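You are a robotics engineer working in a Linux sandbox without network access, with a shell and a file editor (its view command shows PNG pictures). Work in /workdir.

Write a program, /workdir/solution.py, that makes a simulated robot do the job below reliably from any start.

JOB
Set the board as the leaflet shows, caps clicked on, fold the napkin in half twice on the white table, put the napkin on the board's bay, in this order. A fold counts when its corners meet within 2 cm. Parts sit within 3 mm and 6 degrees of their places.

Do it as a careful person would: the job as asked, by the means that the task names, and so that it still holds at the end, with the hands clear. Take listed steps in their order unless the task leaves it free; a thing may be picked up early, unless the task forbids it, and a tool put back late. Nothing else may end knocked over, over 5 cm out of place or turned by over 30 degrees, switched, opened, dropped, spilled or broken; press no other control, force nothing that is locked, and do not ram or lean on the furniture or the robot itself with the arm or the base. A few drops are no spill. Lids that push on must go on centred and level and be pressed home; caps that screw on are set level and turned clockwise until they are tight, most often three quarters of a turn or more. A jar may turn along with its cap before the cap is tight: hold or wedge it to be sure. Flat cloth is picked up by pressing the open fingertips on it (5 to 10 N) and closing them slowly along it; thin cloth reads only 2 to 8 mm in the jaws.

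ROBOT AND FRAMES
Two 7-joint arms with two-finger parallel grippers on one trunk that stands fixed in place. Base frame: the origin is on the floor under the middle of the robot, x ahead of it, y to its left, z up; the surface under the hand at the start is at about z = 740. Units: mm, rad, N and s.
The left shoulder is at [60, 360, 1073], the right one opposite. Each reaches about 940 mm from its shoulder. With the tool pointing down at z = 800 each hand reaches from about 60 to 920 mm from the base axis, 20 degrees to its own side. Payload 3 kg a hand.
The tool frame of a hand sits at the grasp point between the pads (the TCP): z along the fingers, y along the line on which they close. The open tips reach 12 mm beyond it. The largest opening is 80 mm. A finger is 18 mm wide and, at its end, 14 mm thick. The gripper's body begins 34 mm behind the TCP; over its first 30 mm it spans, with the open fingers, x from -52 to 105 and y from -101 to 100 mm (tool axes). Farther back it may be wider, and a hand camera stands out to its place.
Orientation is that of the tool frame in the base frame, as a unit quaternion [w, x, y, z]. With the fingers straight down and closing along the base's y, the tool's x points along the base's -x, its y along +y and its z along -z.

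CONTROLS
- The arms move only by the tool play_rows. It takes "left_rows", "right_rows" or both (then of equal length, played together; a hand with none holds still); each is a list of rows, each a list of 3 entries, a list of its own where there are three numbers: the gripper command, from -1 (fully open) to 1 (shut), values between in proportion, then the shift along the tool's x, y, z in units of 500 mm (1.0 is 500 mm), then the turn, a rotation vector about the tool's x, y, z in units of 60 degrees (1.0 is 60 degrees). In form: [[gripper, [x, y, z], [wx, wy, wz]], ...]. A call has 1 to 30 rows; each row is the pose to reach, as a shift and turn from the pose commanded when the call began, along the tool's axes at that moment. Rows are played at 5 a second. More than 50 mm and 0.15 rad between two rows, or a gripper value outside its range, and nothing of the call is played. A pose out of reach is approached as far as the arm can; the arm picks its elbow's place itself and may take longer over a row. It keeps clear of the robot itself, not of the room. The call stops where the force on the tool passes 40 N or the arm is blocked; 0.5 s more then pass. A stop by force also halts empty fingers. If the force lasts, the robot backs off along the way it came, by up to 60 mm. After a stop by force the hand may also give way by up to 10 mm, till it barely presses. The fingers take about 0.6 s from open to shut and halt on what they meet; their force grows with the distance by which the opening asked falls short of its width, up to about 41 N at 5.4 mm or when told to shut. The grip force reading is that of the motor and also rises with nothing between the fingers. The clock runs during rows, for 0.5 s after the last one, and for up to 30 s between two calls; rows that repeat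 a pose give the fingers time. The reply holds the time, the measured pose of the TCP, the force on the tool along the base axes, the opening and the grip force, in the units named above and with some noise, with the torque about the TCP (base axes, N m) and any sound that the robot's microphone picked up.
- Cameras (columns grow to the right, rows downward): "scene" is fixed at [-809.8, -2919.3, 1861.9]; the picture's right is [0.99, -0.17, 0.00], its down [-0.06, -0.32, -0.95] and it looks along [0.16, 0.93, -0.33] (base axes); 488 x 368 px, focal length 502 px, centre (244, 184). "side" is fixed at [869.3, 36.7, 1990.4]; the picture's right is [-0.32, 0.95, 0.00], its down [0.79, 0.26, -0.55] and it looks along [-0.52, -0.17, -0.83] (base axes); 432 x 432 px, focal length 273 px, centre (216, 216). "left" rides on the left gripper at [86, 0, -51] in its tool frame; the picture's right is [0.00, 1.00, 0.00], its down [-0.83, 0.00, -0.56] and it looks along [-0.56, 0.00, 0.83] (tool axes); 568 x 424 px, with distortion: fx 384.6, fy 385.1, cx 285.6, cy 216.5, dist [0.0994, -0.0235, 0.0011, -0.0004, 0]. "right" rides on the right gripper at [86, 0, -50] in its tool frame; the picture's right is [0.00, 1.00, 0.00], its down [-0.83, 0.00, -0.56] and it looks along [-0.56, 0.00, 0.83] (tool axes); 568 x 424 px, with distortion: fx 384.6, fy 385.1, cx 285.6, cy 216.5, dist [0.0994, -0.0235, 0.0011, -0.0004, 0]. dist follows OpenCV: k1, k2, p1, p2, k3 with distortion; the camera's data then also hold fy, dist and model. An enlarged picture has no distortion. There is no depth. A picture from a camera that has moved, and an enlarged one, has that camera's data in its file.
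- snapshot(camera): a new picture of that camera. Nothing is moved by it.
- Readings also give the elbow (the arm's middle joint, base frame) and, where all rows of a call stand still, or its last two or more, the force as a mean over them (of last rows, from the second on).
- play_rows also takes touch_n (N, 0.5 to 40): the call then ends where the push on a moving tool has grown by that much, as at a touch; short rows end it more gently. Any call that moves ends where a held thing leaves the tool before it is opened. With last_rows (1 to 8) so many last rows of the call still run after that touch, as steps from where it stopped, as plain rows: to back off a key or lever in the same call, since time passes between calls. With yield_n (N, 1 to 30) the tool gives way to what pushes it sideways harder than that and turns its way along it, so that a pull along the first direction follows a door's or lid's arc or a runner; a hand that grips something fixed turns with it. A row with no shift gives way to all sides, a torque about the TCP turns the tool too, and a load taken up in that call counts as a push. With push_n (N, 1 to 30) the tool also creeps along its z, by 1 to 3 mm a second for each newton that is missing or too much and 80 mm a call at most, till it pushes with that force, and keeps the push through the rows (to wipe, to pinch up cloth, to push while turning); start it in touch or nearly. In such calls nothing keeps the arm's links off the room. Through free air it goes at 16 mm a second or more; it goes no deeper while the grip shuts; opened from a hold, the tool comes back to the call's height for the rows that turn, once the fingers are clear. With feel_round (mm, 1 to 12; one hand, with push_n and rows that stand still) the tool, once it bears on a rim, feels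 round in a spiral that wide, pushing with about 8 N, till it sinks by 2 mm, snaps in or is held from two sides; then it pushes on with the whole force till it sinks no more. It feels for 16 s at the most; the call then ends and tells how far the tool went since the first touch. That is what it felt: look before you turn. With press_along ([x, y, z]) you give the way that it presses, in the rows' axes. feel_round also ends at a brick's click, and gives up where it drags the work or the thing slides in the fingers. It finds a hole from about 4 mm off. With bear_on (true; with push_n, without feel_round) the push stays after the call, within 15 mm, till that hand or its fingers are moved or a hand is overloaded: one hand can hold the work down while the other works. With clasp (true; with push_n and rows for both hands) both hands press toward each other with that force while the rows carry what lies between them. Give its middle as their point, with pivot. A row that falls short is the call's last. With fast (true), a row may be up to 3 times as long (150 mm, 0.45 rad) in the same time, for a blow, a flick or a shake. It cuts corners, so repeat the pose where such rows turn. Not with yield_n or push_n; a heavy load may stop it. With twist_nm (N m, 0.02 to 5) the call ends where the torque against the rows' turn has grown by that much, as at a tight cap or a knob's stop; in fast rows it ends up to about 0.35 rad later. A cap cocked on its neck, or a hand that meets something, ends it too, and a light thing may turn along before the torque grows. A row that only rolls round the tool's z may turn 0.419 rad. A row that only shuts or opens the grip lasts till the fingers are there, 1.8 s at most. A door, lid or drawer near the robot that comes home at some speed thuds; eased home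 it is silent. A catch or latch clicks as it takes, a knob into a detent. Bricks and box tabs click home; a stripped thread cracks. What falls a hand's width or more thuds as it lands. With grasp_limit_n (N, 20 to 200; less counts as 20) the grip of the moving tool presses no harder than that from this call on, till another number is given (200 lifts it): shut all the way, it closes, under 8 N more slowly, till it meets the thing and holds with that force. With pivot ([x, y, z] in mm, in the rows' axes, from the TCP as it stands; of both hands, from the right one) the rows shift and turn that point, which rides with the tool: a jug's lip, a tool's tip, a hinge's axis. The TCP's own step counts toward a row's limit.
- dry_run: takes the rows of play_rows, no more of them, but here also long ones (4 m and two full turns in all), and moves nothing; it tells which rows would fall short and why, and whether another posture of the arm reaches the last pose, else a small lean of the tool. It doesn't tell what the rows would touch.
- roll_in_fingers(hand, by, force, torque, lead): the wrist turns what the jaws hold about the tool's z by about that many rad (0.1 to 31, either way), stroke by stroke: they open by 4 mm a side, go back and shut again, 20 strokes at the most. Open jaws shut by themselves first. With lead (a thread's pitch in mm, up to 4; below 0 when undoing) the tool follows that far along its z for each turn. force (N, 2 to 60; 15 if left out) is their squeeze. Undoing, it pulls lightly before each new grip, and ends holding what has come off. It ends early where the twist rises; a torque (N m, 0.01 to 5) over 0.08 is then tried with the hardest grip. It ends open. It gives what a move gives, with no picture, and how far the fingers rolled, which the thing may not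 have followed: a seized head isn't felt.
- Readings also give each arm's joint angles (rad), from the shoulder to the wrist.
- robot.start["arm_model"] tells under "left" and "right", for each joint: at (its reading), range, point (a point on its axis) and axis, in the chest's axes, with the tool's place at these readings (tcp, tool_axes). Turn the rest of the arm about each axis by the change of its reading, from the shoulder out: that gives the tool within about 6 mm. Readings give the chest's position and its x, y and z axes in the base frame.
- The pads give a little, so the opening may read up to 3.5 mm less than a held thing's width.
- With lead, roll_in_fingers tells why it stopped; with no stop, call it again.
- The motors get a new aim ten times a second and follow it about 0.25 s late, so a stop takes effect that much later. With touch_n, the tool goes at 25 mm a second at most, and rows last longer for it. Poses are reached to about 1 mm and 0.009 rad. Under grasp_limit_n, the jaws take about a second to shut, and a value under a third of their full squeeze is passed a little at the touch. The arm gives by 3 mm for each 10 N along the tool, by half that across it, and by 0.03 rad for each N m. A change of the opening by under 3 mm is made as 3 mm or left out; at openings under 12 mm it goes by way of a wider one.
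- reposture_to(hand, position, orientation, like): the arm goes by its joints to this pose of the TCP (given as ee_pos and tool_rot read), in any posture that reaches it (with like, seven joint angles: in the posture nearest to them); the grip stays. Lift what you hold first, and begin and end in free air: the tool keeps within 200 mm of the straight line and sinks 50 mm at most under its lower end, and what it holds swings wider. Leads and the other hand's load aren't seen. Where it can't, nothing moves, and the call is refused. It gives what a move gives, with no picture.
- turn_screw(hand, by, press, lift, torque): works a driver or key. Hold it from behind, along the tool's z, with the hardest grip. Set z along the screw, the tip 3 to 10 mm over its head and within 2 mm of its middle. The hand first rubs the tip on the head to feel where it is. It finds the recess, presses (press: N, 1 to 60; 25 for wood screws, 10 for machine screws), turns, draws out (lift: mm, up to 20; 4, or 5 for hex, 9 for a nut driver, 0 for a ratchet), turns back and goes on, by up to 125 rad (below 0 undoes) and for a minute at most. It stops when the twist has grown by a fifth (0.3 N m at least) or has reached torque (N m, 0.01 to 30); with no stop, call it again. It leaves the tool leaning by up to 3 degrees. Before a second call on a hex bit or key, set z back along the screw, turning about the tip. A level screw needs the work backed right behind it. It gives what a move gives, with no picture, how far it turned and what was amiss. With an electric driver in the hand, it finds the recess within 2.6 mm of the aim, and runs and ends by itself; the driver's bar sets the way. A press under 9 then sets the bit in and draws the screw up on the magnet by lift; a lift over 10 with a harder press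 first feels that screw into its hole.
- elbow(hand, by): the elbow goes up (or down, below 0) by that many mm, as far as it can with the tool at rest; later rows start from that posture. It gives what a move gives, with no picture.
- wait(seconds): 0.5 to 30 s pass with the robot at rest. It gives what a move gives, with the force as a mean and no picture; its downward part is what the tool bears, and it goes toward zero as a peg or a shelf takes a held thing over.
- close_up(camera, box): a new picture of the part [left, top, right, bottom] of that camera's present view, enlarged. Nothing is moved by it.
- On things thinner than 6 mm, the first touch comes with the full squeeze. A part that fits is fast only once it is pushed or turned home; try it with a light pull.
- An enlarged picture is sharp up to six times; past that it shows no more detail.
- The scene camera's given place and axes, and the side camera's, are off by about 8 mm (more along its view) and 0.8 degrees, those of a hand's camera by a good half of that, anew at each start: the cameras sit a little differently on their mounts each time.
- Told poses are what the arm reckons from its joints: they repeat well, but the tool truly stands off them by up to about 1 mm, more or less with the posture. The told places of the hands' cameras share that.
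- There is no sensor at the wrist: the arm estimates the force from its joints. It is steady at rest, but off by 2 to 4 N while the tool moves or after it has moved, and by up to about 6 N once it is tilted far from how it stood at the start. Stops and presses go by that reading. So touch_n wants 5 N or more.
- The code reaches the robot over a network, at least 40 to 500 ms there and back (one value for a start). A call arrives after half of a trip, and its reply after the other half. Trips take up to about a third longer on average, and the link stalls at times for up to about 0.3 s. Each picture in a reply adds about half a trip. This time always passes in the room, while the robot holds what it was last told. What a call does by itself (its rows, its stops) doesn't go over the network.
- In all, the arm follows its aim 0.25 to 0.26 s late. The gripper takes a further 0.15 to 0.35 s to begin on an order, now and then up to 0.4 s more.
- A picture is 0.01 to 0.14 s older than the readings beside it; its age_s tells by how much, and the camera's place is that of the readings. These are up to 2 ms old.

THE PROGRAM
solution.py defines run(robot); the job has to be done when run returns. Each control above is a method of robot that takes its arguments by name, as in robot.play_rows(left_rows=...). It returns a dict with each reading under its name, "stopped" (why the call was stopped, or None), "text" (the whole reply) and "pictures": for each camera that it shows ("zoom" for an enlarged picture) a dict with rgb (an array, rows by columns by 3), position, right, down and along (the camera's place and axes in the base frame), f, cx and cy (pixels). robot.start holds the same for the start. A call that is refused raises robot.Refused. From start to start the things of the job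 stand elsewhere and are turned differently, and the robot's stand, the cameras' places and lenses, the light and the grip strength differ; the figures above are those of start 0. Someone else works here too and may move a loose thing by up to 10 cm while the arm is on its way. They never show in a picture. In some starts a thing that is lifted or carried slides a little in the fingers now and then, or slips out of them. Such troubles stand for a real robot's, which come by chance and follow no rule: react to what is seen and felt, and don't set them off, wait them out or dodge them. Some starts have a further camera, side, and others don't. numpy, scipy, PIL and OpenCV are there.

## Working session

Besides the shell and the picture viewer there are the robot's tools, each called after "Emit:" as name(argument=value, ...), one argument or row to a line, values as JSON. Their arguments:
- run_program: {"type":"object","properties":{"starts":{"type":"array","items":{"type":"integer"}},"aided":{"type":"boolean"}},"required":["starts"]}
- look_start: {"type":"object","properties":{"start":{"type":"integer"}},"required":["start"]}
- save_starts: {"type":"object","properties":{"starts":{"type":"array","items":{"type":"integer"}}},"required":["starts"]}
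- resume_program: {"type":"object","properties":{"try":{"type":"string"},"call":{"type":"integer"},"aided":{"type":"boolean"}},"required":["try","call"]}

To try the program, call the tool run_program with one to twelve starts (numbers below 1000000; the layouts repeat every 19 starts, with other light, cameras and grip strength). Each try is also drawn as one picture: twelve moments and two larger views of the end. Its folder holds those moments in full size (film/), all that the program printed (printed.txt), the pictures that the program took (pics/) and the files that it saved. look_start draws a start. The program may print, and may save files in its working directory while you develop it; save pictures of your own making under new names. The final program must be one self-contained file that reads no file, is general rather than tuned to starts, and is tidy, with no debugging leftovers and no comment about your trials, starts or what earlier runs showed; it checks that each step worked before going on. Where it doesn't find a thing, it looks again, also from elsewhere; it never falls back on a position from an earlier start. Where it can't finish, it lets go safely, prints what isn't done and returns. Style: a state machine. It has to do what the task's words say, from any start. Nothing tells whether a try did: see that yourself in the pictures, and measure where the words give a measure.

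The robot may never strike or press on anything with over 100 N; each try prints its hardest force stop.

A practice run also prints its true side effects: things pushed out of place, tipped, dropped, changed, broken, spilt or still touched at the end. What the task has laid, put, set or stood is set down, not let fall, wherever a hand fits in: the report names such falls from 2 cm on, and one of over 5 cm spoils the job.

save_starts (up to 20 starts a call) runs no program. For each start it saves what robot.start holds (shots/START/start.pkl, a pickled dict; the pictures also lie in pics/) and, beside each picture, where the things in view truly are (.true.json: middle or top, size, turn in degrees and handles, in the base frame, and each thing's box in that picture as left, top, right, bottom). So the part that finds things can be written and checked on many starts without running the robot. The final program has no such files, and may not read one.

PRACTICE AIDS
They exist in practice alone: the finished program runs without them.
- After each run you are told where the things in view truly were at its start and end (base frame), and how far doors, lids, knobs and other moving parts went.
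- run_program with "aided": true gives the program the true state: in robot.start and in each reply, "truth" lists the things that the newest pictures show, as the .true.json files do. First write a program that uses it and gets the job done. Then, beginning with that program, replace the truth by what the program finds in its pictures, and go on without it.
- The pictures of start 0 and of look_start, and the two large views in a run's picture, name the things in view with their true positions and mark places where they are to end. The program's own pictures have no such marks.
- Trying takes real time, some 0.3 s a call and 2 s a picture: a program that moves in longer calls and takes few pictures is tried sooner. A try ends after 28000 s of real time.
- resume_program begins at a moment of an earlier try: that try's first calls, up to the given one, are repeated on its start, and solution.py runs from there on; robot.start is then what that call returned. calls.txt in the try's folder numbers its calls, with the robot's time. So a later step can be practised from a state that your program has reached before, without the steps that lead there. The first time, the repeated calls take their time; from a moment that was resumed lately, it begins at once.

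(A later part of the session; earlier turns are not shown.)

Emit:
run_program(
  starts=[912,913,914,915,917,919,920,921,924,926,928,930],
  aided=true,
)

```text
start 912: the program ran to its end; ended at 745 s after 369 calls; force stops 0; side effects: none; picture: runs/046_start912/film.png
truly, at the start (base frame, mm): small martini glass middle [675.0, 222.0, 796.0], turned 63.0 degrees; copper cup middle [652.0, -3.0, 761.0], turned 176.0 degrees; olive dish middle [451.0, -311.0, 753.0], turned 174.0 degrees; vermouth atomiser middle [384.0, -330.0, 778.0], turned -99.0 degrees; small carafe middle [777.0, -339.0, 784.0], turned -33.0 degrees; carafe stopper middle [765.0, 179.0, 752.0], turned 30.0 degrees; atomiser cap middle [721.0, -190.0, 752.0], turned -12.0 degrees; napkin middle [478.0, 105.0, 740.0], its own corners [[345.0, 241.0, 741.0], [341.0, -19.0, 742.0], [604.0, -26.0, 741.0], [608.0, 234.0, 741.0]], 100% lying open; white table top [675.0, 410.0, 740.0], turned 90.0 degrees; board's bay top [450.0, -160.0, 753.0], turned -90.0 degrees; small holder middle [660.0, 104.0, 746.0], turned -90.0 degrees; lemon bitters bottle middle [525.0, -495.0, 792.0], turned 12.0 degrees; martini board middle [515.0, -160.0, 751.0], turned -90.0 degrees; orange dasher middle [464.0, -520.0, 772.0], turned 90.0 degrees; plum bitters bottle middle [607.0, -495.0, 792.0], turned 12.0 degrees; green dasher middle [464.0, -570.0, 772.0], turned 90.0 degrees
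truly, at the end (base frame, mm): small martini glass middle [641.0, -95.0, 809.0], turned 37.0 degrees; copper cup middle [641.0, -222.0, 774.0], turned 149.0 degrees; olive dish middle [582.0, -155.0, 766.0], turned 133.0 degrees; vermouth atomiser middle [573.0, -233.0, 791.0], turned -63.0 degrees; small carafe middle [639.0, -222.0, 801.0], turned -21.0 degrees; atomiser cap middle [573.0, -233.0, 823.0], turned 25.0 degrees; napkin middle [444.0, -163.0, 757.0], its own corners [[423.0, -76.0, 761.0], [429.0, -80.0, 754.0], [424.0, -86.0, 755.0], [433.0, -77.0, 754.0]], 27% lying open; white table top [675.0, 410.0, 740.0], turned 90.0 degrees; board's bay top [450.0, -160.0, 753.0], turned -90.0 degrees; green dasher middle [464.0, -570.0, 772.0], turned 90.0 degrees; purple dasher middle [464.0, -620.0, 772.0], turned 90.0 degrees; red dust cap middle [412.0, -570.0, 757.0], turned 90.0 degrees; yellow dust cap middle [412.0, -620.0, 757.0], turned 90.0 degrees; orange dasher middle [464.0, -520.0, 772.0], turned 90.0 degrees; blue dust cap middle [412.0, -520.0, 757.0], turned 90.0 degrees; red dasher middle [464.0, -670.0, 772.0], turned 90.0 degrees
The board is set and the napkin lies in its bay.

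start 913: the program did not end by itself; ended at 162 s after 86 calls; force stops 0; side effects: none; picture: runs/046_start913/film.png
truly, at the start (base frame, mm): small martini glass middle [709.0, 279.0, 796.0], turned 79.0 degrees; copper cup middle [762.0, 52.0, 761.0], turned 104.0 degrees; olive dish middle [568.0, -259.0, 753.0], turned -177.0 degrees; vermouth atomiser middle [781.0, -254.0, 778.0], turned -109.0 degrees; small carafe middle [774.0, -190.0, 784.0], turned -75.0 degrees; carafe stopper middle [772.0, 239.0, 752.0], turned 61.0 degrees; atomiser cap middle [604.0, 44.0, 753.0], turned -51.0 degrees; napkin middle [528.0, 155.0, 740.0], its own corners [[395.0, 291.0, 741.0], [391.0, 31.0, 742.0], [654.0, 24.0, 741.0], [658.0, 284.0, 741.0]], 100% lying open; white table top [725.0, 460.0, 740.0], turned 90.0 degrees; board's bay top [500.0, -110.0, 753.0], turned -90.0 degrees; martini board middle [565.0, -110.0, 751.0], turned -90.0 degrees; lemon bitters bottle middle [575.0, -445.0, 792.0], turned 12.0 degrees; plum bitters bottle middle [657.0, -445.0, 792.0], turned 12.0 degrees; small holder middle [710.0, 154.0, 746.0], turned -90.0 degrees; orange bitters bottle middle [740.0, -445.0, 792.0], turned 0.0 degrees; leaflet middle [941.0, -18.0, 873.0], turned -97.0 degrees
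truly, at the end (base frame, mm): small martini glass middle [783.0, 236.0, 767.0], turned 79.0 degrees; copper cup middle [762.0, 52.0, 761.0], turned 104.0 degrees; olive dish middle [568.0, -259.0, 753.0], turned -177.0 degrees; vermouth atomiser middle [781.0, -254.0, 778.0], turned -109.0 degrees; small carafe middle [774.0, -190.0, 784.0], turned -75.0 degrees; carafe stopper middle [808.0, 268.0, 752.0], turned -159.0 degrees; atomiser cap middle [604.0, 44.0, 753.0], turned -51.0 degrees; napkin middle [528.0, 155.0, 740.0], its own corners [[395.0, 291.0, 741.0], [391.0, 31.0, 742.0], [654.0, 24.0, 741.0], [658.0, 284.0, 741.0]], 100% lying open; white table top [725.0, 460.0, 740.0], turned 90.0 degrees; board's bay top [500.0, -110.0, 753.0], turned -90.0 degrees; yellow dust cap middle [462.0, -570.0, 757.0], turned 90.0 degrees; purple dust cap middle [462.0, -620.0, 757.0], turned 90.0 degrees; purple dasher middle [514.0, -570.0, 772.0], turned 90.0 degrees; red dust cap middle [462.0, -520.0, 757.0], turned 90.0 degrees; red dasher middle [514.0, -620.0, 772.0], turned 90.0 degrees; green dasher middle [514.0, -520.0, 772.0], turned 90.0 degrees
carry: injected

start 914: the program ran to its end; ended at 768 s after 346 calls; force stops 0; side effects: none; picture: runs/046_start914/film.png
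truly, at the start (base frame, mm): small martini glass middle [785.0, 134.0, 796.0], turned -175.0 degrees; copper cup middle [778.0, -26.0, 761.0], turned 86.0 degrees; olive dish middle [707.0, -414.0, 753.0], turned -30.0 degrees; vermouth atomiser middle [626.0, -387.0, 778.0], turned -37.0 degrees; small carafe middle [775.0, -312.0, 784.0], turned -162.0 degrees; carafe stopper middle [762.0, -199.0, 752.0], turned -86.0 degrees; atomiser cap middle [632.0, -71.0, 752.0], turned -122.0 degrees; napkin middle [508.0, 109.0, 740.0], its own corners [[383.0, 253.0, 741.0], [364.0, -6.0, 742.0], [626.0, -30.0, 741.0], [645.0, 230.0, 741.0]], 100% lying open; white table top [725.0, 360.0, 740.0], turned 90.0 degrees; board's bay top [500.0, -210.0, 753.0], turned -90.0 degrees; small holder middle [710.0, 54.0, 746.0], turned -90.0 degrees; lemon bitters bottle middle [575.0, -545.0, 792.0], turned 12.0 degrees; martini board middle [565.0, -210.0, 751.0], turned -90.0 degrees; orange dasher middle [514.0, -570.0, 772.0], turned 90.0 degrees; blue dust cap middle [462.0, -570.0, 757.0], turned 90.0 degrees; plum bitters bottle middle [657.0, -545.0, 792.0], turned 12.0 degrees
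truly, at the end (base frame, mm): small martini glass middle [690.0, -145.0, 809.0], turned 164.0 degrees; copper cup middle [690.0, -272.0, 774.0], turned 74.0 degrees; olive dish middle [632.0, -204.0, 766.0], turned 25.0 degrees; vermouth atomiser middle [624.0, -284.0, 791.0], turned -61.0 degrees; small carafe middle [691.0, -272.0, 801.0], turned -158.0 degrees; carafe stopper middle [691.0, -272.0, 846.0], turned -86.0 degrees; atomiser cap middle [624.0, -284.0, 823.0], turned 160.0 degrees; napkin middle [493.0, -206.0, 757.0], its own corners [[476.0, -119.0, 765.0], [480.0, -124.0, 754.0], [477.0, -127.0, 755.0], [488.0, -119.0, 754.0]], 26% lying open; white table top [725.0, 360.0, 740.0], turned 90.0 degrees; board's bay top [500.0, -210.0, 753.0], turned -90.0 degrees; blue dust cap middle [462.0, -570.0, 757.0], turned 90.0 degrees; red dust cap middle [462.0, -620.0, 757.0], turned 90.0 degrees; orange dasher middle [514.0, -570.0, 772.0], turned 90.0 degrees; green dasher middle [514.0, -620.0, 772.0], turned 90.0 degrees; yellow dust cap middle [462.0, -670.0, 757.0], turned 90.0 degrees; purple dasher middle [514.0, -670.0, 772.0], turned 90.0 degrees
The board is set and the napkin lies in its bay.

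start 915: the program ran to its end; ended at 917 s after 498 calls; force stops 0; side effects: none; picture: runs/046_start915/film.png
truly, at the start (base frame, mm): small martini glass middle [855.0, 405.0, 796.0], turned -81.0 degrees; copper cup middle [835.0, 103.0, 761.0], turned 161.0 degrees; olive dish middle [632.0, -213.0, 753.0], turned -172.0 degrees; vermouth atomiser middle [541.0, -228.0, 778.0], turned -148.0 degrees; small carafe middle [847.0, -214.0, 784.0], turned 24.0 degrees; carafe stopper middle [716.0, 207.0, 753.0], turned -82.0 degrees; atomiser cap middle [866.0, -131.0, 752.0], turned -118.0 degrees; napkin middle [628.0, 205.0, 740.0], its own corners [[495.0, 341.0, 741.0], [491.0, 81.0, 742.0], [754.0, 74.0, 741.0], [758.0, 334.0, 741.0]], 100% lying open; white table top [825.0, 510.0, 740.0], turned 90.0 degrees; board's bay top [600.0, -60.0, 753.0], turned -90.0 degrees; lemon bitters bottle middle [675.0, -395.0, 792.0], turned 12.0 degrees; martini board middle [665.0, -60.0, 751.0], turned -90.0 degrees; orange dasher middle [614.0, -420.0, 772.0], turned 90.0 degrees; blue dust cap middle [562.0, -420.0, 757.0], turned 90.0 degrees; small holder middle [810.0, 204.0, 746.0], turned -90.0 degrees; plum bitters bottle middle [757.0, -395.0, 792.0], turned 12.0 degrees
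truly, at the end (base frame, mm): small martini glass middle [791.0, 6.0, 809.0], turned -110.0 degrees; copper cup middle [791.0, -122.0, 774.0], turned 116.0 degrees; olive dish middle [731.0, -55.0, 766.0], turned 148.0 degrees; vermouth atomiser middle [724.0, -133.0, 791.0], turned -115.0 degrees; small carafe middle [791.0, -122.0, 801.0], turned 33.0 degrees; atomiser cap middle [724.0, -133.0, 823.0], turned -143.0 degrees; napkin middle [619.0, -57.0, 757.0], its own corners [[625.0, 29.0, 758.0], [629.0, 32.0, 754.0], [631.0, 23.0, 755.0], [632.0, 26.0, 755.0]], 28% lying open; white table top [825.0, 510.0, 740.0], turned 90.0 degrees; board's bay top [600.0, -60.0, 753.0], turned -90.0 degrees; purple dust cap middle [562.0, -570.0, 757.0], turned 90.0 degrees; orange dust cap middle [562.0, -620.0, 757.0], turned 90.0 degrees; yellow dust cap middle [562.0, -520.0, 757.0], turned 90.0 degrees; red dust cap middle [562.0, -470.0, 757.0], turned 90.0 degrees; red dasher middle [614.0, -570.0, 772.0], turned 90.0 degrees; blue dasher middle [614.0, -620.0, 772.0], turned 90.0 degrees; dasher holder middle [588.0, -545.0, 747.0], turned -90.0 degrees
pinch_end: the fingers did not take both layers cleanly
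pinch_end: the fingers did not take both layers cleanly
The board is set and the napkin lies in its bay.

start 917: the program ran to its end; ended at 888 s after 440 calls; force stops 0; side effects: none; picture: runs/046_start917/film.png
truly, at the start (base frame, mm): small martini glass middle [817.0, 171.0, 796.0], turned 115.0 degrees; copper cup middle [769.0, -1.0, 761.0], turned -139.0 degrees; olive dish middle [547.0, -333.0, 753.0], turned -118.0 degrees; vermouth atomiser middle [438.0, -355.0, 778.0], turned -178.0 degrees; small carafe middle [777.0, -99.0, 784.0], turned 155.0 degrees; carafe stopper middle [727.0, 289.0, 752.0], turned 71.0 degrees; atomiser cap middle [782.0, 162.0, 752.0], turned 30.0 degrees; napkin middle [517.0, 113.0, 740.0], its own corners [[362.0, 224.0, 741.0], [402.0, -32.0, 742.0], [662.0, 5.0, 741.0], [622.0, 262.0, 741.0]], 100% lying open; white table top [725.0, 410.0, 740.0], turned 90.0 degrees; board's bay top [500.0, -160.0, 753.0], turned -90.0 degrees; martini board middle [565.0, -160.0, 751.0], turned -90.0 degrees; lemon bitters bottle middle [575.0, -495.0, 792.0], turned 12.0 degrees; small holder middle [717.0, 124.0, 746.0], turned -83.0 degrees; plum bitters bottle middle [657.0, -495.0, 792.0], turned 12.0 degrees; orange bitters bottle middle [740.0, -495.0, 792.0], turned 0.0 degrees
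truly, at the end (base frame, mm): small martini glass middle [690.0, -95.0, 809.0], turned 93.0 degrees; copper cup middle [690.0, -222.0, 774.0], turned -169.0 degrees; olive dish middle [631.0, -155.0, 766.0], turned -101.0 degrees; vermouth atomiser middle [623.0, -233.0, 791.0], turned -131.0 degrees; small carafe middle [690.0, -223.0, 801.0], turned 148.0 degrees; atomiser cap middle [623.0, -233.0, 823.0], turned 136.0 degrees; napkin middle [515.0, -158.0, 756.0], its own corners [[516.0, -71.0, 757.0], [522.0, -69.0, 754.0], [522.0, -78.0, 755.0], [524.0, -73.0, 755.0]], 28% lying open; white table top [725.0, 410.0, 740.0], turned 90.0 degrees; board's bay top [500.0, -160.0, 753.0], turned -90.0 degrees; red dust cap middle [462.0, -570.0, 757.0], turned 90.0 degrees; yellow dust cap middle [462.0, -620.0, 757.0], turned 90.0 degrees; green dasher middle [514.0, -570.0, 772.0], turned 90.0 degrees; blue dust cap middle [462.0, -520.0, 757.0], turned 90.0 degrees; purple dasher middle [514.0, -620.0, 772.0], turned 90.0 degrees; orange dasher middle [514.0, -520.0, 772.0], turned 90.0 degrees; purple dust cap middle [462.0, -670.0, 757.0], turned 90.0 degrees
carry: it slipped out of the fingers
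The board is set and the napkin lies in its bay.

start 919: the program ran to its end; ended at 724 s after 384 calls; force stops 0; side effects: none; picture: runs/046_start919/film.png
truly, at the start (base frame, mm): small martini glass middle [716.0, 170.0, 796.0], turned 74.0 degrees; copper cup middle [680.0, 8.0, 761.0], turned 87.0 degrees; olive dish middle [425.0, -388.0, 753.0], turned -1.0 degrees; vermouth atomiser middle [556.0, -375.0, 778.0], turned 139.0 degrees; small carafe middle [633.0, -384.0, 784.0], turned -142.0 degrees; carafe stopper middle [531.0, 210.0, 752.0], turned 172.0 degrees; atomiser cap middle [588.0, 165.0, 750.0], turned -163.0 degrees; napkin middle [406.0, 64.0, 740.0], its own corners [[285.0, 212.0, 741.0], [259.0, -47.0, 742.0], [520.0, -77.0, 741.0], [546.0, 182.0, 741.0]], 100% lying open; white table top [625.0, 360.0, 740.0], turned 90.0 degrees; board's bay top [400.0, -210.0, 753.0], turned -90.0 degrees; plum bitters bottle middle [557.0, -545.0, 792.0], turned 12.0 degrees; martini board middle [465.0, -210.0, 751.0], turned -90.0 degrees; lemon bitters bottle middle [475.0, -545.0, 792.0], turned 12.0 degrees; orange bitters bottle middle [640.0, -545.0, 792.0], turned 0.0 degrees; small holder middle [603.0, 88.0, 746.0], turned -77.0 degrees; leaflet middle [841.0, -189.0, 873.0], turned -93.0 degrees
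truly, at the end (base frame, mm): small martini glass middle [590.0, -146.0, 809.0], turned 46.0 degrees; copper cup middle [591.0, -272.0, 774.0], turned 110.0 degrees; olive dish middle [531.0, -206.0, 766.0], turned 12.0 degrees; vermouth atomiser middle [523.0, -284.0, 791.0], turned 100.0 degrees; small carafe middle [591.0, -273.0, 801.0], turned -130.0 degrees; atomiser cap middle [523.0, -283.0, 824.0], turned -174.0 degrees; napkin middle [383.0, -212.0, 757.0], its own corners [[351.0, -128.0, 759.0], [354.0, -130.0, 754.0], [352.0, -139.0, 755.0], [359.0, -128.0, 754.0]], 27% lying open; white table top [625.0, 360.0, 740.0], turned 90.0 degrees; board's bay top [400.0, -210.0, 753.0], turned -90.0 degrees; lemon bitters bottle middle [475.0, -545.0, 792.0], turned 12.0 degrees; orange dasher middle [414.0, -570.0, 772.0], turned 90.0 degrees; green dasher middle [414.0, -620.0, 772.0], turned 90.0 degrees; blue dust cap middle [362.0, -570.0, 757.0], turned 90.0 degrees; purple dasher middle [414.0, -670.0, 772.0], turned 90.0 degrees; red dust cap middle [362.0, -620.0, 757.0], turned 90.0 degrees; green t-shirt middle [454.0, 551.0, 753.0], its own corners (two of the hem, then the upper outer ends) [[649.0, 326.0, 742.0], [649.0, 746.0, 741.0], [329.0, 805.0, 752.0], [344.0, 318.0, 776.0]], the middle of its top edge [317.0, 561.0, 743.0], 45% lying open
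The board is set and the napkin lies in its bay.

start 920: the program did not end by itself; ended at 128 s after 62 calls; force stops 0; side effects: none; picture: runs/046_start920/film.png
truly, at the start (base frame, mm): small martini glass middle [673.0, 282.0, 796.0], turned 179.0 degrees; copper cup middle [767.0, 4.0, 761.0], turned 90.0 degrees; olive dish middle [890.0, -330.0, 753.0], turned -113.0 degrees; vermouth atomiser middle [630.0, -324.0, 778.0], turned 69.0 degrees; small carafe middle [568.0, -312.0, 784.0], turned 20.0 degrees; atomiser cap middle [844.0, 197.0, 752.0], turned -22.0 degrees; napkin middle [578.0, 105.0, 740.0], its own corners [[445.0, 241.0, 741.0], [441.0, -19.0, 742.0], [704.0, -26.0, 741.0], [708.0, 234.0, 741.0]], 100% lying open; white table top [775.0, 410.0, 740.0], turned 90.0 degrees; board's bay top [550.0, -160.0, 753.0], turned -90.0 degrees; martini board middle [615.0, -160.0, 751.0], turned -90.0 degrees; lemon bitters bottle middle [625.0, -495.0, 792.0], turned 12.0 degrees; plum bitters bottle middle [707.0, -495.0, 792.0], turned 12.0 degrees; orange bitters bottle middle [790.0, -495.0, 792.0], turned 0.0 degrees; small holder middle [760.0, 104.0, 746.0], turned -90.0 degrees; green t-shirt middle [604.0, 601.0, 753.0], its own corners (two of the hem, then the upper outer ends) [[798.0, 376.0, 742.0], [799.0, 797.0, 741.0], [479.0, 855.0, 752.0], [494.0, 368.0, 776.0]], the middle of its top edge [467.0, 612.0, 743.0], 45% lying open; leaflet middle [936.0, -65.0, 873.0], turned -95.0 degrees
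truly, at the end (base frame, mm): small martini glass middle [673.0, 282.0, 796.0], turned 179.0 degrees; copper cup middle [767.0, 4.0, 761.0], turned 90.0 degrees; olive dish middle [890.0, -330.0, 753.0], turned -113.0 degrees; vermouth atomiser middle [630.0, -324.0, 778.0], turned 69.0 degrees; small carafe middle [568.0, -312.0, 784.0], turned 20.0 degrees; carafe stopper middle [671.0, 9.0, 753.0], turned -179.0 degrees; napkin middle [578.0, 105.0, 740.0], its own corners [[445.0, 241.0, 741.0], [441.0, -19.0, 742.0], [704.0, -26.0, 741.0], [708.0, 234.0, 741.0]], 100% lying open; white table top [775.0, 410.0, 740.0], turned 90.0 degrees; board's bay top [550.0, -160.0, 753.0], turned -90.0 degrees; red dust cap middle [512.0, -570.0, 757.0], turned 90.0 degrees; yellow dust cap middle [512.0, -620.0, 757.0], turned 90.0 degrees; blue dust cap middle [512.0, -520.0, 757.0], turned 90.0 degrees; purple dust cap middle [512.0, -670.0, 757.0], turned 90.0 degrees; green dasher middle [564.0, -570.0, 772.0], turned 90.0 degrees; purple dasher middle [564.0, -620.0, 772.0], turned 90.0 degrees; orange dasher middle [564.0, -520.0, 772.0], turned 90.0 degrees

start 921: the program ran to its end; ended at 174 s after 109 calls; force stops 0; side effects: none; picture: runs/046_start921/film.png
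truly, at the start (base frame, mm): small martini glass middle [783.0, 268.0, 796.0], turned 31.0 degrees; copper cup middle [823.0, 58.0, 761.0], turned -90.0 degrees; olive dish middle [782.0, -268.0, 753.0], turned -37.0 degrees; vermouth atomiser middle [449.0, -250.0, 778.0], turned 120.0 degrees; small carafe middle [695.0, -263.0, 784.0], turned -151.0 degrees; carafe stopper middle [844.0, 170.0, 752.0], turned -175.0 degrees; napkin middle [578.0, 155.0, 740.0], its own corners [[445.0, 291.0, 741.0], [441.0, 31.0, 742.0], [704.0, 24.0, 741.0], [708.0, 284.0, 741.0]], 100% lying open; white table top [775.0, 460.0, 740.0], turned 90.0 degrees; board's bay top [550.0, -110.0, 753.0], turned -90.0 degrees; green t-shirt middle [604.0, 651.0, 753.0], its own corners (two of the hem, then the upper outer ends) [[798.0, 426.0, 742.0], [799.0, 847.0, 741.0], [479.0, 905.0, 752.0], [494.0, 418.0, 776.0]], the middle of its top edge [467.0, 662.0, 743.0], 45% lying open; martini board middle [615.0, -110.0, 751.0], turned -90.0 degrees; lemon bitters bottle middle [625.0, -445.0, 792.0], turned 12.0 degrees; plum bitters bottle middle [707.0, -445.0, 792.0], turned 12.0 degrees; folded green t-shirt middle [623.0, 1076.0, 769.0], turned -89.0 degrees
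truly, at the end (base frame, mm): small martini glass middle [740.0, -45.0, 809.0], turned 7.0 degrees; copper cup middle [823.0, 58.0, 761.0], turned -90.0 degrees; olive dish middle [782.0, -268.0, 753.0], turned -37.0 degrees; vermouth atomiser middle [449.0, -250.0, 778.0], turned 120.0 degrees; small carafe middle [695.0, -263.0, 784.0], turned -151.0 degrees; napkin middle [578.0, 155.0, 740.0], its own corners [[445.0, 291.0, 741.0], [441.0, 31.0, 742.0], [704.0, 24.0, 741.0], [708.0, 284.0, 741.0]], 100% lying open; white table top [775.0, 460.0, 740.0], turned 90.0 degrees; board's bay top [550.0, -110.0, 753.0], turned -90.0 degrees; martini board middle [615.0, -110.0, 751.0], turned -90.0 degrees; leaflet middle [981.0, -104.0, 873.0], turned -95.0 degrees; small holder middle [760.0, 154.0, 746.0], turned -90.0 degrees; yellow dust cap middle [512.0, -570.0, 757.0], turned 90.0 degrees; purple dust cap middle [512.0, -620.0, 757.0], turned 90.0 degrees; red dust cap middle [512.0, -520.0, 757.0], turned 90.0 degrees; orange dust cap middle [512.0, -670.0, 757.0], turned 90.0 degrees; purple dasher middle [564.0, -570.0, 772.0], turned 90.0 degrees
carry: the left hand cannot reach its goal

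start 924: the program ran to its end; ended at 878 s after 414 calls; force stops 0; side effects: none; picture: runs/046_start924/film.png
truly, at the start (base frame, mm): small martini glass middle [813.0, 380.0, 796.0], turned -36.0 degrees; copper cup middle [639.0, 454.0, 761.0], turned 118.0 degrees; olive dish middle [650.0, -184.0, 753.0], turned 70.0 degrees; vermouth atomiser middle [487.0, -179.0, 778.0], turned -68.0 degrees; small carafe middle [782.0, -112.0, 784.0], turned 27.0 degrees; carafe stopper middle [611.0, 302.0, 753.0], turned 10.0 degrees; atomiser cap middle [621.0, 189.0, 753.0], turned -64.0 degrees; napkin middle [528.0, 255.0, 740.0], its own corners [[395.0, 391.0, 741.0], [391.0, 131.0, 742.0], [654.0, 124.0, 741.0], [658.0, 384.0, 741.0]], 100% lying open; white table top [725.0, 560.0, 740.0], turned 90.0 degrees; board's bay top [500.0, -10.0, 753.0], turned -90.0 degrees; martini board middle [565.0, -10.0, 751.0], turned -90.0 degrees; small holder middle [710.0, 254.0, 746.0], turned -90.0 degrees; plum bitters bottle middle [657.0, -345.0, 792.0], turned 12.0 degrees; lemon bitters bottle middle [575.0, -345.0, 792.0], turned 12.0 degrees; orange bitters bottle middle [740.0, -345.0, 792.0], turned 0.0 degrees; leaflet middle [951.0, 12.0, 873.0], turned -88.0 degrees
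truly, at the end (base frame, mm): small martini glass middle [690.0, 56.0, 809.0], turned -63.0 degrees; copper cup middle [690.0, -73.0, 774.0], turned 75.0 degrees; olive dish middle [631.0, -5.0, 766.0], turned 60.0 degrees; vermouth atomiser middle [624.0, -84.0, 791.0], turned -45.0 degrees; small carafe middle [690.0, -73.0, 801.0], turned 34.0 degrees; atomiser cap middle [624.0, -84.0, 823.0], turned -86.0 degrees; napkin middle [495.0, -14.0, 757.0], its own corners [[484.0, 72.0, 763.0], [484.0, 71.0, 754.0], [484.0, 66.0, 755.0], [492.0, 73.0, 754.0]], 27% lying open; white table top [725.0, 560.0, 740.0], turned 90.0 degrees; board's bay top [500.0, -10.0, 753.0], turned -90.0 degrees; orange dust cap middle [462.0, -570.0, 757.0], turned 90.0 degrees; blue dasher middle [514.0, -570.0, 772.0], turned 90.0 degrees; purple dust cap middle [462.0, -520.0, 757.0], turned 90.0 degrees; red dasher middle [514.0, -520.0, 772.0], turned 90.0 degrees; yellow dust cap middle [462.0, -470.0, 757.0], turned 90.0 degrees; purple dasher middle [514.0, -470.0, 772.0], turned 90.0 degrees; dasher holder middle [488.0, -495.0, 747.0], turned -90.0 degrees
grasp: the cup is not under the fingers
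The board is set and the napkin lies in its bay.

start 926: the program ran to its end; ended at 804 s after 389 calls; force stops 0; side effects: none; picture: runs/046_start926/film.png
truly, at the start (base frame, mm): small martini glass middle [802.0, 279.0, 796.0], turned -32.0 degrees; copper cup middle [676.0, 400.0, 761.0], turned 44.0 degrees; olive dish middle [590.0, -276.0, 753.0], turned -87.0 degrees; vermouth atomiser middle [513.0, -299.0, 778.0], turned 52.0 degrees; small carafe middle [731.0, -273.0, 784.0], turned 60.0 degrees; carafe stopper middle [743.0, 54.0, 752.0], turned 101.0 degrees; atomiser cap middle [608.0, 111.0, 753.0], turned -43.0 degrees; napkin middle [528.0, 155.0, 740.0], its own corners [[395.0, 291.0, 741.0], [391.0, 31.0, 742.0], [654.0, 24.0, 741.0], [658.0, 284.0, 741.0]], 100% lying open; white table top [725.0, 460.0, 740.0], turned 90.0 degrees; board's bay top [500.0, -110.0, 753.0], turned -90.0 degrees; small holder middle [710.0, 154.0, 746.0], turned -90.0 degrees; lemon bitters bottle middle [575.0, -445.0, 792.0], turned 12.0 degrees; martini board middle [565.0, -110.0, 751.0], turned -90.0 degrees; plum bitters bottle middle [657.0, -445.0, 792.0], turned 12.0 degrees; orange bitters bottle middle [740.0, -445.0, 792.0], turned 0.0 degrees; leaflet middle [890.0, -81.0, 873.0], turned -86.0 degrees
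truly, at the end (base frame, mm): small martini glass middle [689.0, -44.0, 809.0], turned -58.0 degrees; copper cup middle [690.0, -171.0, 774.0], turned -85.0 degrees; olive dish middle [631.0, -105.0, 766.0], turned -62.0 degrees; vermouth atomiser middle [624.0, -183.0, 791.0], turned 91.0 degrees; small carafe middle [691.0, -171.0, 801.0], turned 70.0 degrees; atomiser cap middle [624.0, -183.0, 824.0], turned -67.0 degrees; napkin middle [515.0, -108.0, 757.0], its own corners [[521.0, -21.0, 760.0], [525.0, -19.0, 754.0], [523.0, -28.0, 755.0], [530.0, -24.0, 755.0]], 28% lying open; white table top [725.0, 460.0, 740.0], turned 90.0 degrees; board's bay top [500.0, -110.0, 753.0], turned -90.0 degrees; yellow dust cap middle [462.0, -570.0, 757.0], turned 90.0 degrees; purple dust cap middle [462.0, -620.0, 757.0], turned 90.0 degrees; red dust cap middle [462.0, -520.0, 757.0], turned 90.0 degrees; purple dasher middle [514.0, -570.0, 772.0], turned 90.0 degrees; red dasher middle [514.0, -620.0, 772.0], turned 90.0 degrees; green dasher middle [514.0, -520.0, 772.0], turned 90.0 degrees; orange dust cap middle [462.0, -670.0, 757.0], turned 90.0 degrees
carry: it slipped out of the fingers
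grasp: the stopper is not under the fingers
The board is set and the napkin lies in its bay.

start 928: the program ran to its end; ended at 356 s after 182 calls; force stops 0; side effects: none; picture: runs/046_start928/film.png
truly, at the start (base frame, mm): small martini glass middle [696.0, 199.0, 796.0], turned 175.0 degrees; copper cup middle [587.0, -7.0, 761.0], turned 92.0 degrees; olive dish middle [484.0, -321.0, 753.0], turned -49.0 degrees; vermouth atomiser middle [308.0, -356.0, 778.0], turned -62.0 degrees; small carafe middle [618.0, -333.0, 784.0], turned -51.0 degrees; napkin middle [428.0, 105.0, 740.0], its own corners [[295.0, 241.0, 741.0], [291.0, -19.0, 742.0], [554.0, -26.0, 741.0], [558.0, 234.0, 741.0]], 100% lying open; white table top [625.0, 410.0, 740.0], turned 90.0 degrees; board's bay top [400.0, -160.0, 753.0], turned -90.0 degrees; leaflet middle [768.0, -132.0, 873.0], turned -92.0 degrees; martini board middle [465.0, -160.0, 751.0], turned -90.0 degrees; plum bitters bottle middle [557.0, -495.0, 792.0], turned 12.0 degrees; orange bitters bottle middle [640.0, -495.0, 792.0], turned 0.0 degrees; small holder middle [610.0, 104.0, 746.0], turned -90.0 degrees; lemon bitters bottle middle [475.0, -495.0, 792.0], turned 12.0 degrees
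truly, at the end (base frame, mm): small martini glass middle [696.0, 199.0, 796.0], turned 175.0 degrees; copper cup middle [587.0, -7.0, 761.0], turned 92.0 degrees; olive dish middle [407.0, -393.0, 762.0], turned -150.0 degrees; vermouth atomiser middle [308.0, -356.0, 778.0], turned -62.0 degrees; small carafe middle [618.0, -333.0, 784.0], turned -51.0 degrees; atomiser cap middle [530.0, 204.0, 753.0], turned -122.0 degrees; napkin middle [428.0, 105.0, 740.0], its own corners [[295.0, 241.0, 741.0], [291.0, -19.0, 742.0], [554.0, -26.0, 741.0], [558.0, 234.0, 741.0]], 100% lying open; white table top [625.0, 410.0, 740.0], turned 90.0 degrees; board's bay top [400.0, -160.0, 753.0], turned -90.0 degrees; green dasher middle [414.0, -570.0, 772.0], turned 90.0 degrees; purple dasher middle [414.0, -620.0, 772.0], turned 90.0 degrees; lemon bitters bottle middle [475.0, -495.0, 792.0], turned 12.0 degrees; orange dasher middle [414.0, -520.0, 772.0], turned 90.0 degrees; red dust cap middle [362.0, -570.0, 757.0], turned 90.0 degrees; red dasher middle [414.0, -670.0, 772.0], turned 90.0 degrees; yellow dust cap middle [362.0, -620.0, 757.0], turned 90.0 degrees
carry: injected
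examine: the dish is not where it was seen
examine: the dish is not where it was seen
examine: the dish is not where it was seen
search: the dish is nowhere to be seen

start 930: the program ran to its end; ended at 777 s after 368 calls; force stops 0; side effects: none; picture: runs/046_start930/film.png
truly, at the start (base frame, mm): small martini glass middle [757.0, 372.0, 796.0], turned 76.0 degrees; copper cup middle [750.0, 109.0, 761.0], turned 95.0 degrees; olive dish middle [524.0, -258.0, 753.0], turned 114.0 degrees; vermouth atomiser middle [830.0, -224.0, 778.0], turned -42.0 degrees; small carafe middle [685.0, -211.0, 784.0], turned -136.0 degrees; carafe stopper middle [667.0, 71.0, 752.0], turned 81.0 degrees; atomiser cap middle [837.0, 261.0, 752.0], turned 7.0 degrees; napkin middle [572.0, 264.0, 740.0], its own corners [[426.0, 386.0, 741.0], [448.0, 127.0, 742.0], [710.0, 146.0, 741.0], [688.0, 405.0, 741.0]], 100% lying open; white table top [775.0, 510.0, 740.0], turned 90.0 degrees; board's bay top [550.0, -60.0, 753.0], turned -90.0 degrees; martini board middle [615.0, -60.0, 751.0], turned -90.0 degrees; lemon bitters bottle middle [625.0, -395.0, 792.0], turned 12.0 degrees; orange dasher middle [564.0, -420.0, 772.0], turned 90.0 degrees; plum bitters bottle middle [707.0, -395.0, 792.0], turned 12.0 degrees; small holder middle [760.0, 204.0, 746.0], turned -90.0 degrees; orange bitters bottle middle [790.0, -395.0, 792.0], turned 0.0 degrees
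truly, at the end (base frame, mm): small martini glass middle [741.0, 5.0, 809.0], turned 47.0 degrees; copper cup middle [741.0, -122.0, 774.0], turned 115.0 degrees; olive dish middle [682.0, -55.0, 766.0], turned 73.0 degrees; vermouth atomiser middle [674.0, -133.0, 791.0], turned -37.0 degrees; small carafe middle [742.0, -121.0, 801.0], turned -130.0 degrees; atomiser cap middle [674.0, -133.0, 823.0], turned -25.0 degrees; napkin middle [556.0, -60.0, 758.0], its own corners [[551.0, 19.0, 759.0], [553.0, 33.0, 754.0], [552.0, 30.0, 755.0], [559.0, 18.0, 756.0]], 28% lying open; white table top [775.0, 510.0, 740.0], turned 90.0 degrees; board's bay top [550.0, -60.0, 753.0], turned -90.0 degrees; purple dust cap middle [512.0, -570.0, 757.0], turned 90.0 degrees; orange dust cap middle [512.0, -620.0, 757.0], turned 90.0 degrees; yellow dust cap middle [512.0, -520.0, 757.0], turned 90.0 degrees; red dasher middle [564.0, -570.0, 772.0], turned 90.0 degrees; blue dasher middle [564.0, -620.0, 772.0], turned 90.0 degrees; purple dasher middle [564.0, -520.0, 772.0], turned 90.0 degrees; red dust cap middle [512.0, -470.0, 757.0], turned 90.0 degrees
The board is set and the napkin lies in its bay.
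```

```bash
cd /workdir; for n in 913 920; do echo "== $n"; tail -8 runs/046_start$n/log.txt | cut -c1-260; echo; tail -5 runs/046_start$n/printed.txt; tail -3 runs/046_start$n/calls.txt | cut -c1-200; ls -la --time-style=full-iso runs/046_start$n | sort -k7 | tail -5; done; free -m; df -h /workdir | tail -1; du -sh runs; cat /sys/fs/cgroup/memory.max /sys/fs/cgroup/memory.events 2>/dev/null
```

```text
== 913
  t=141.3 [10]  l [630.2, 276.6, 1005.6] F=[1.3, 1.2, 2.4] T=[-0.16, 0.05, 0.0] w=79.7 gf=0.0
  t=142.4 [2]  l [630.3, 276.5, 1005.5] F=[1.4, 1.2, 2.4] T=[-0.15, 0.05, 0.01] w=79.7 gf=0.0
  SHOT 21 left search [783.0, 236.0, 767.0] tilt 90
  t=145.9 [13]  l [622.5, 226.8, 1006.3] F=[0.9, 1.9, 1.5] T=[-0.15, 0.1, 0.06] w=79.7 gf=0.1
  t=147.0 [2]  l [622.5, 226.8, 1006.3] F=[0.9, 1.9, 1.4] T=[-0.16, 0.11, 0.06] w=79.7 gf=0.1
  SHOT 22 left search [783.0, 236.0, 767.0] tilt 90
NOTE scan glass 0.15 [784.2 234.4 769. ] [ 1.  -0.2  0. ] 0.12 [747.8 204.  769. ] [-0.9 -0.4  0. ] 0.12 [680.6 148.6 769. ] [0.1 1.  0. ]
  t=160.3 [11]  l [678.8, 375.9, 1005.9] F=[1.3, 1.7, 1.7] T=[-0.22, -0.18, -0.02] w=79.7 gf=0.0

carry: injected
84 147.2 s snapshot
85 160.3 s play_rows
86 161.5 s play_rows
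drwxr-xr-x   2 agent agent    4096 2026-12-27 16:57:00.486729248 +0000 pics
-rw-r--r--   1 agent agent  727681 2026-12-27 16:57:00.498745227 +0000 snap022.pkl
-rw-r--r--   1 agent agent    7635 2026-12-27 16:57:22.315583956 +0000 log.txt
drwxr-xr-x   2 agent agent    4096 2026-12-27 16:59:40.127589769 +0000 film
drwxr-xr-x   4 agent agent    4096 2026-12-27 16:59:40.143589769 +0000 .
== 920
  t=118.2 [2]  l [680.3, 60.1, 1103.9] F=[0.3, 0.6, -1.3] T=[0.05, -0.07, -0.02] w=80.1 gf=0.1
  SHOT 16 left survey
  t=121.5 [8]  l [698.3, 279.7, 1096.3] F=[0.0, -0.8, -0.5] T=[0.2, -0.08, -0.14] w=80.1 gf=0.0
  t=122.9 [2]  l [698.3, 279.6, 1096.3] F=[0.0, -0.9, -0.4] T=[0.18, -0.07, -0.15] w=80.1 gf=0.0
  SHOT 17 left survey
  t=126.2 [8]  l [563.7, 159.0, 1078.6] F=[-0.3, 0.6, 0.8] T=[-0.01, -0.08, 0.04] w=80.1 gf=0.1
  t=127.5 [2]  l [563.9, 159.2, 1078.6] F=[-0.2, 0.6, 0.8] T=[0.0, -0.09, 0.03] w=80.1 gf=0.0
  SHOT 18 left survey

60 126.2 s play_rows
61 127.5 s play_rows
62 128.1 s snapshot
drwxr-xr-x   2 agent agent    4096 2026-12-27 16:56:31.810265447 +0000 pics
-rw-r--r--   1 agent agent    5007 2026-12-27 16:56:31.867581828 +0000 log.txt
-rw-r--r--   1 agent agent  727228 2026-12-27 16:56:31.867581828 +0000 snap018.pkl
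drwxr-xr-x   2 agent agent    4096 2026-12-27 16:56:55.079582807 +0000 film
drwxr-xr-x   4 agent agent    4096 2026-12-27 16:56:55.091582808 +0000 .
               total        used        free      shared  buff/cache   available
Mem:            3984         310        3737          13         120        3674
Swap:              0           0           0
/dev/vda        252G   13G   70G  15% /
11G	runs
```

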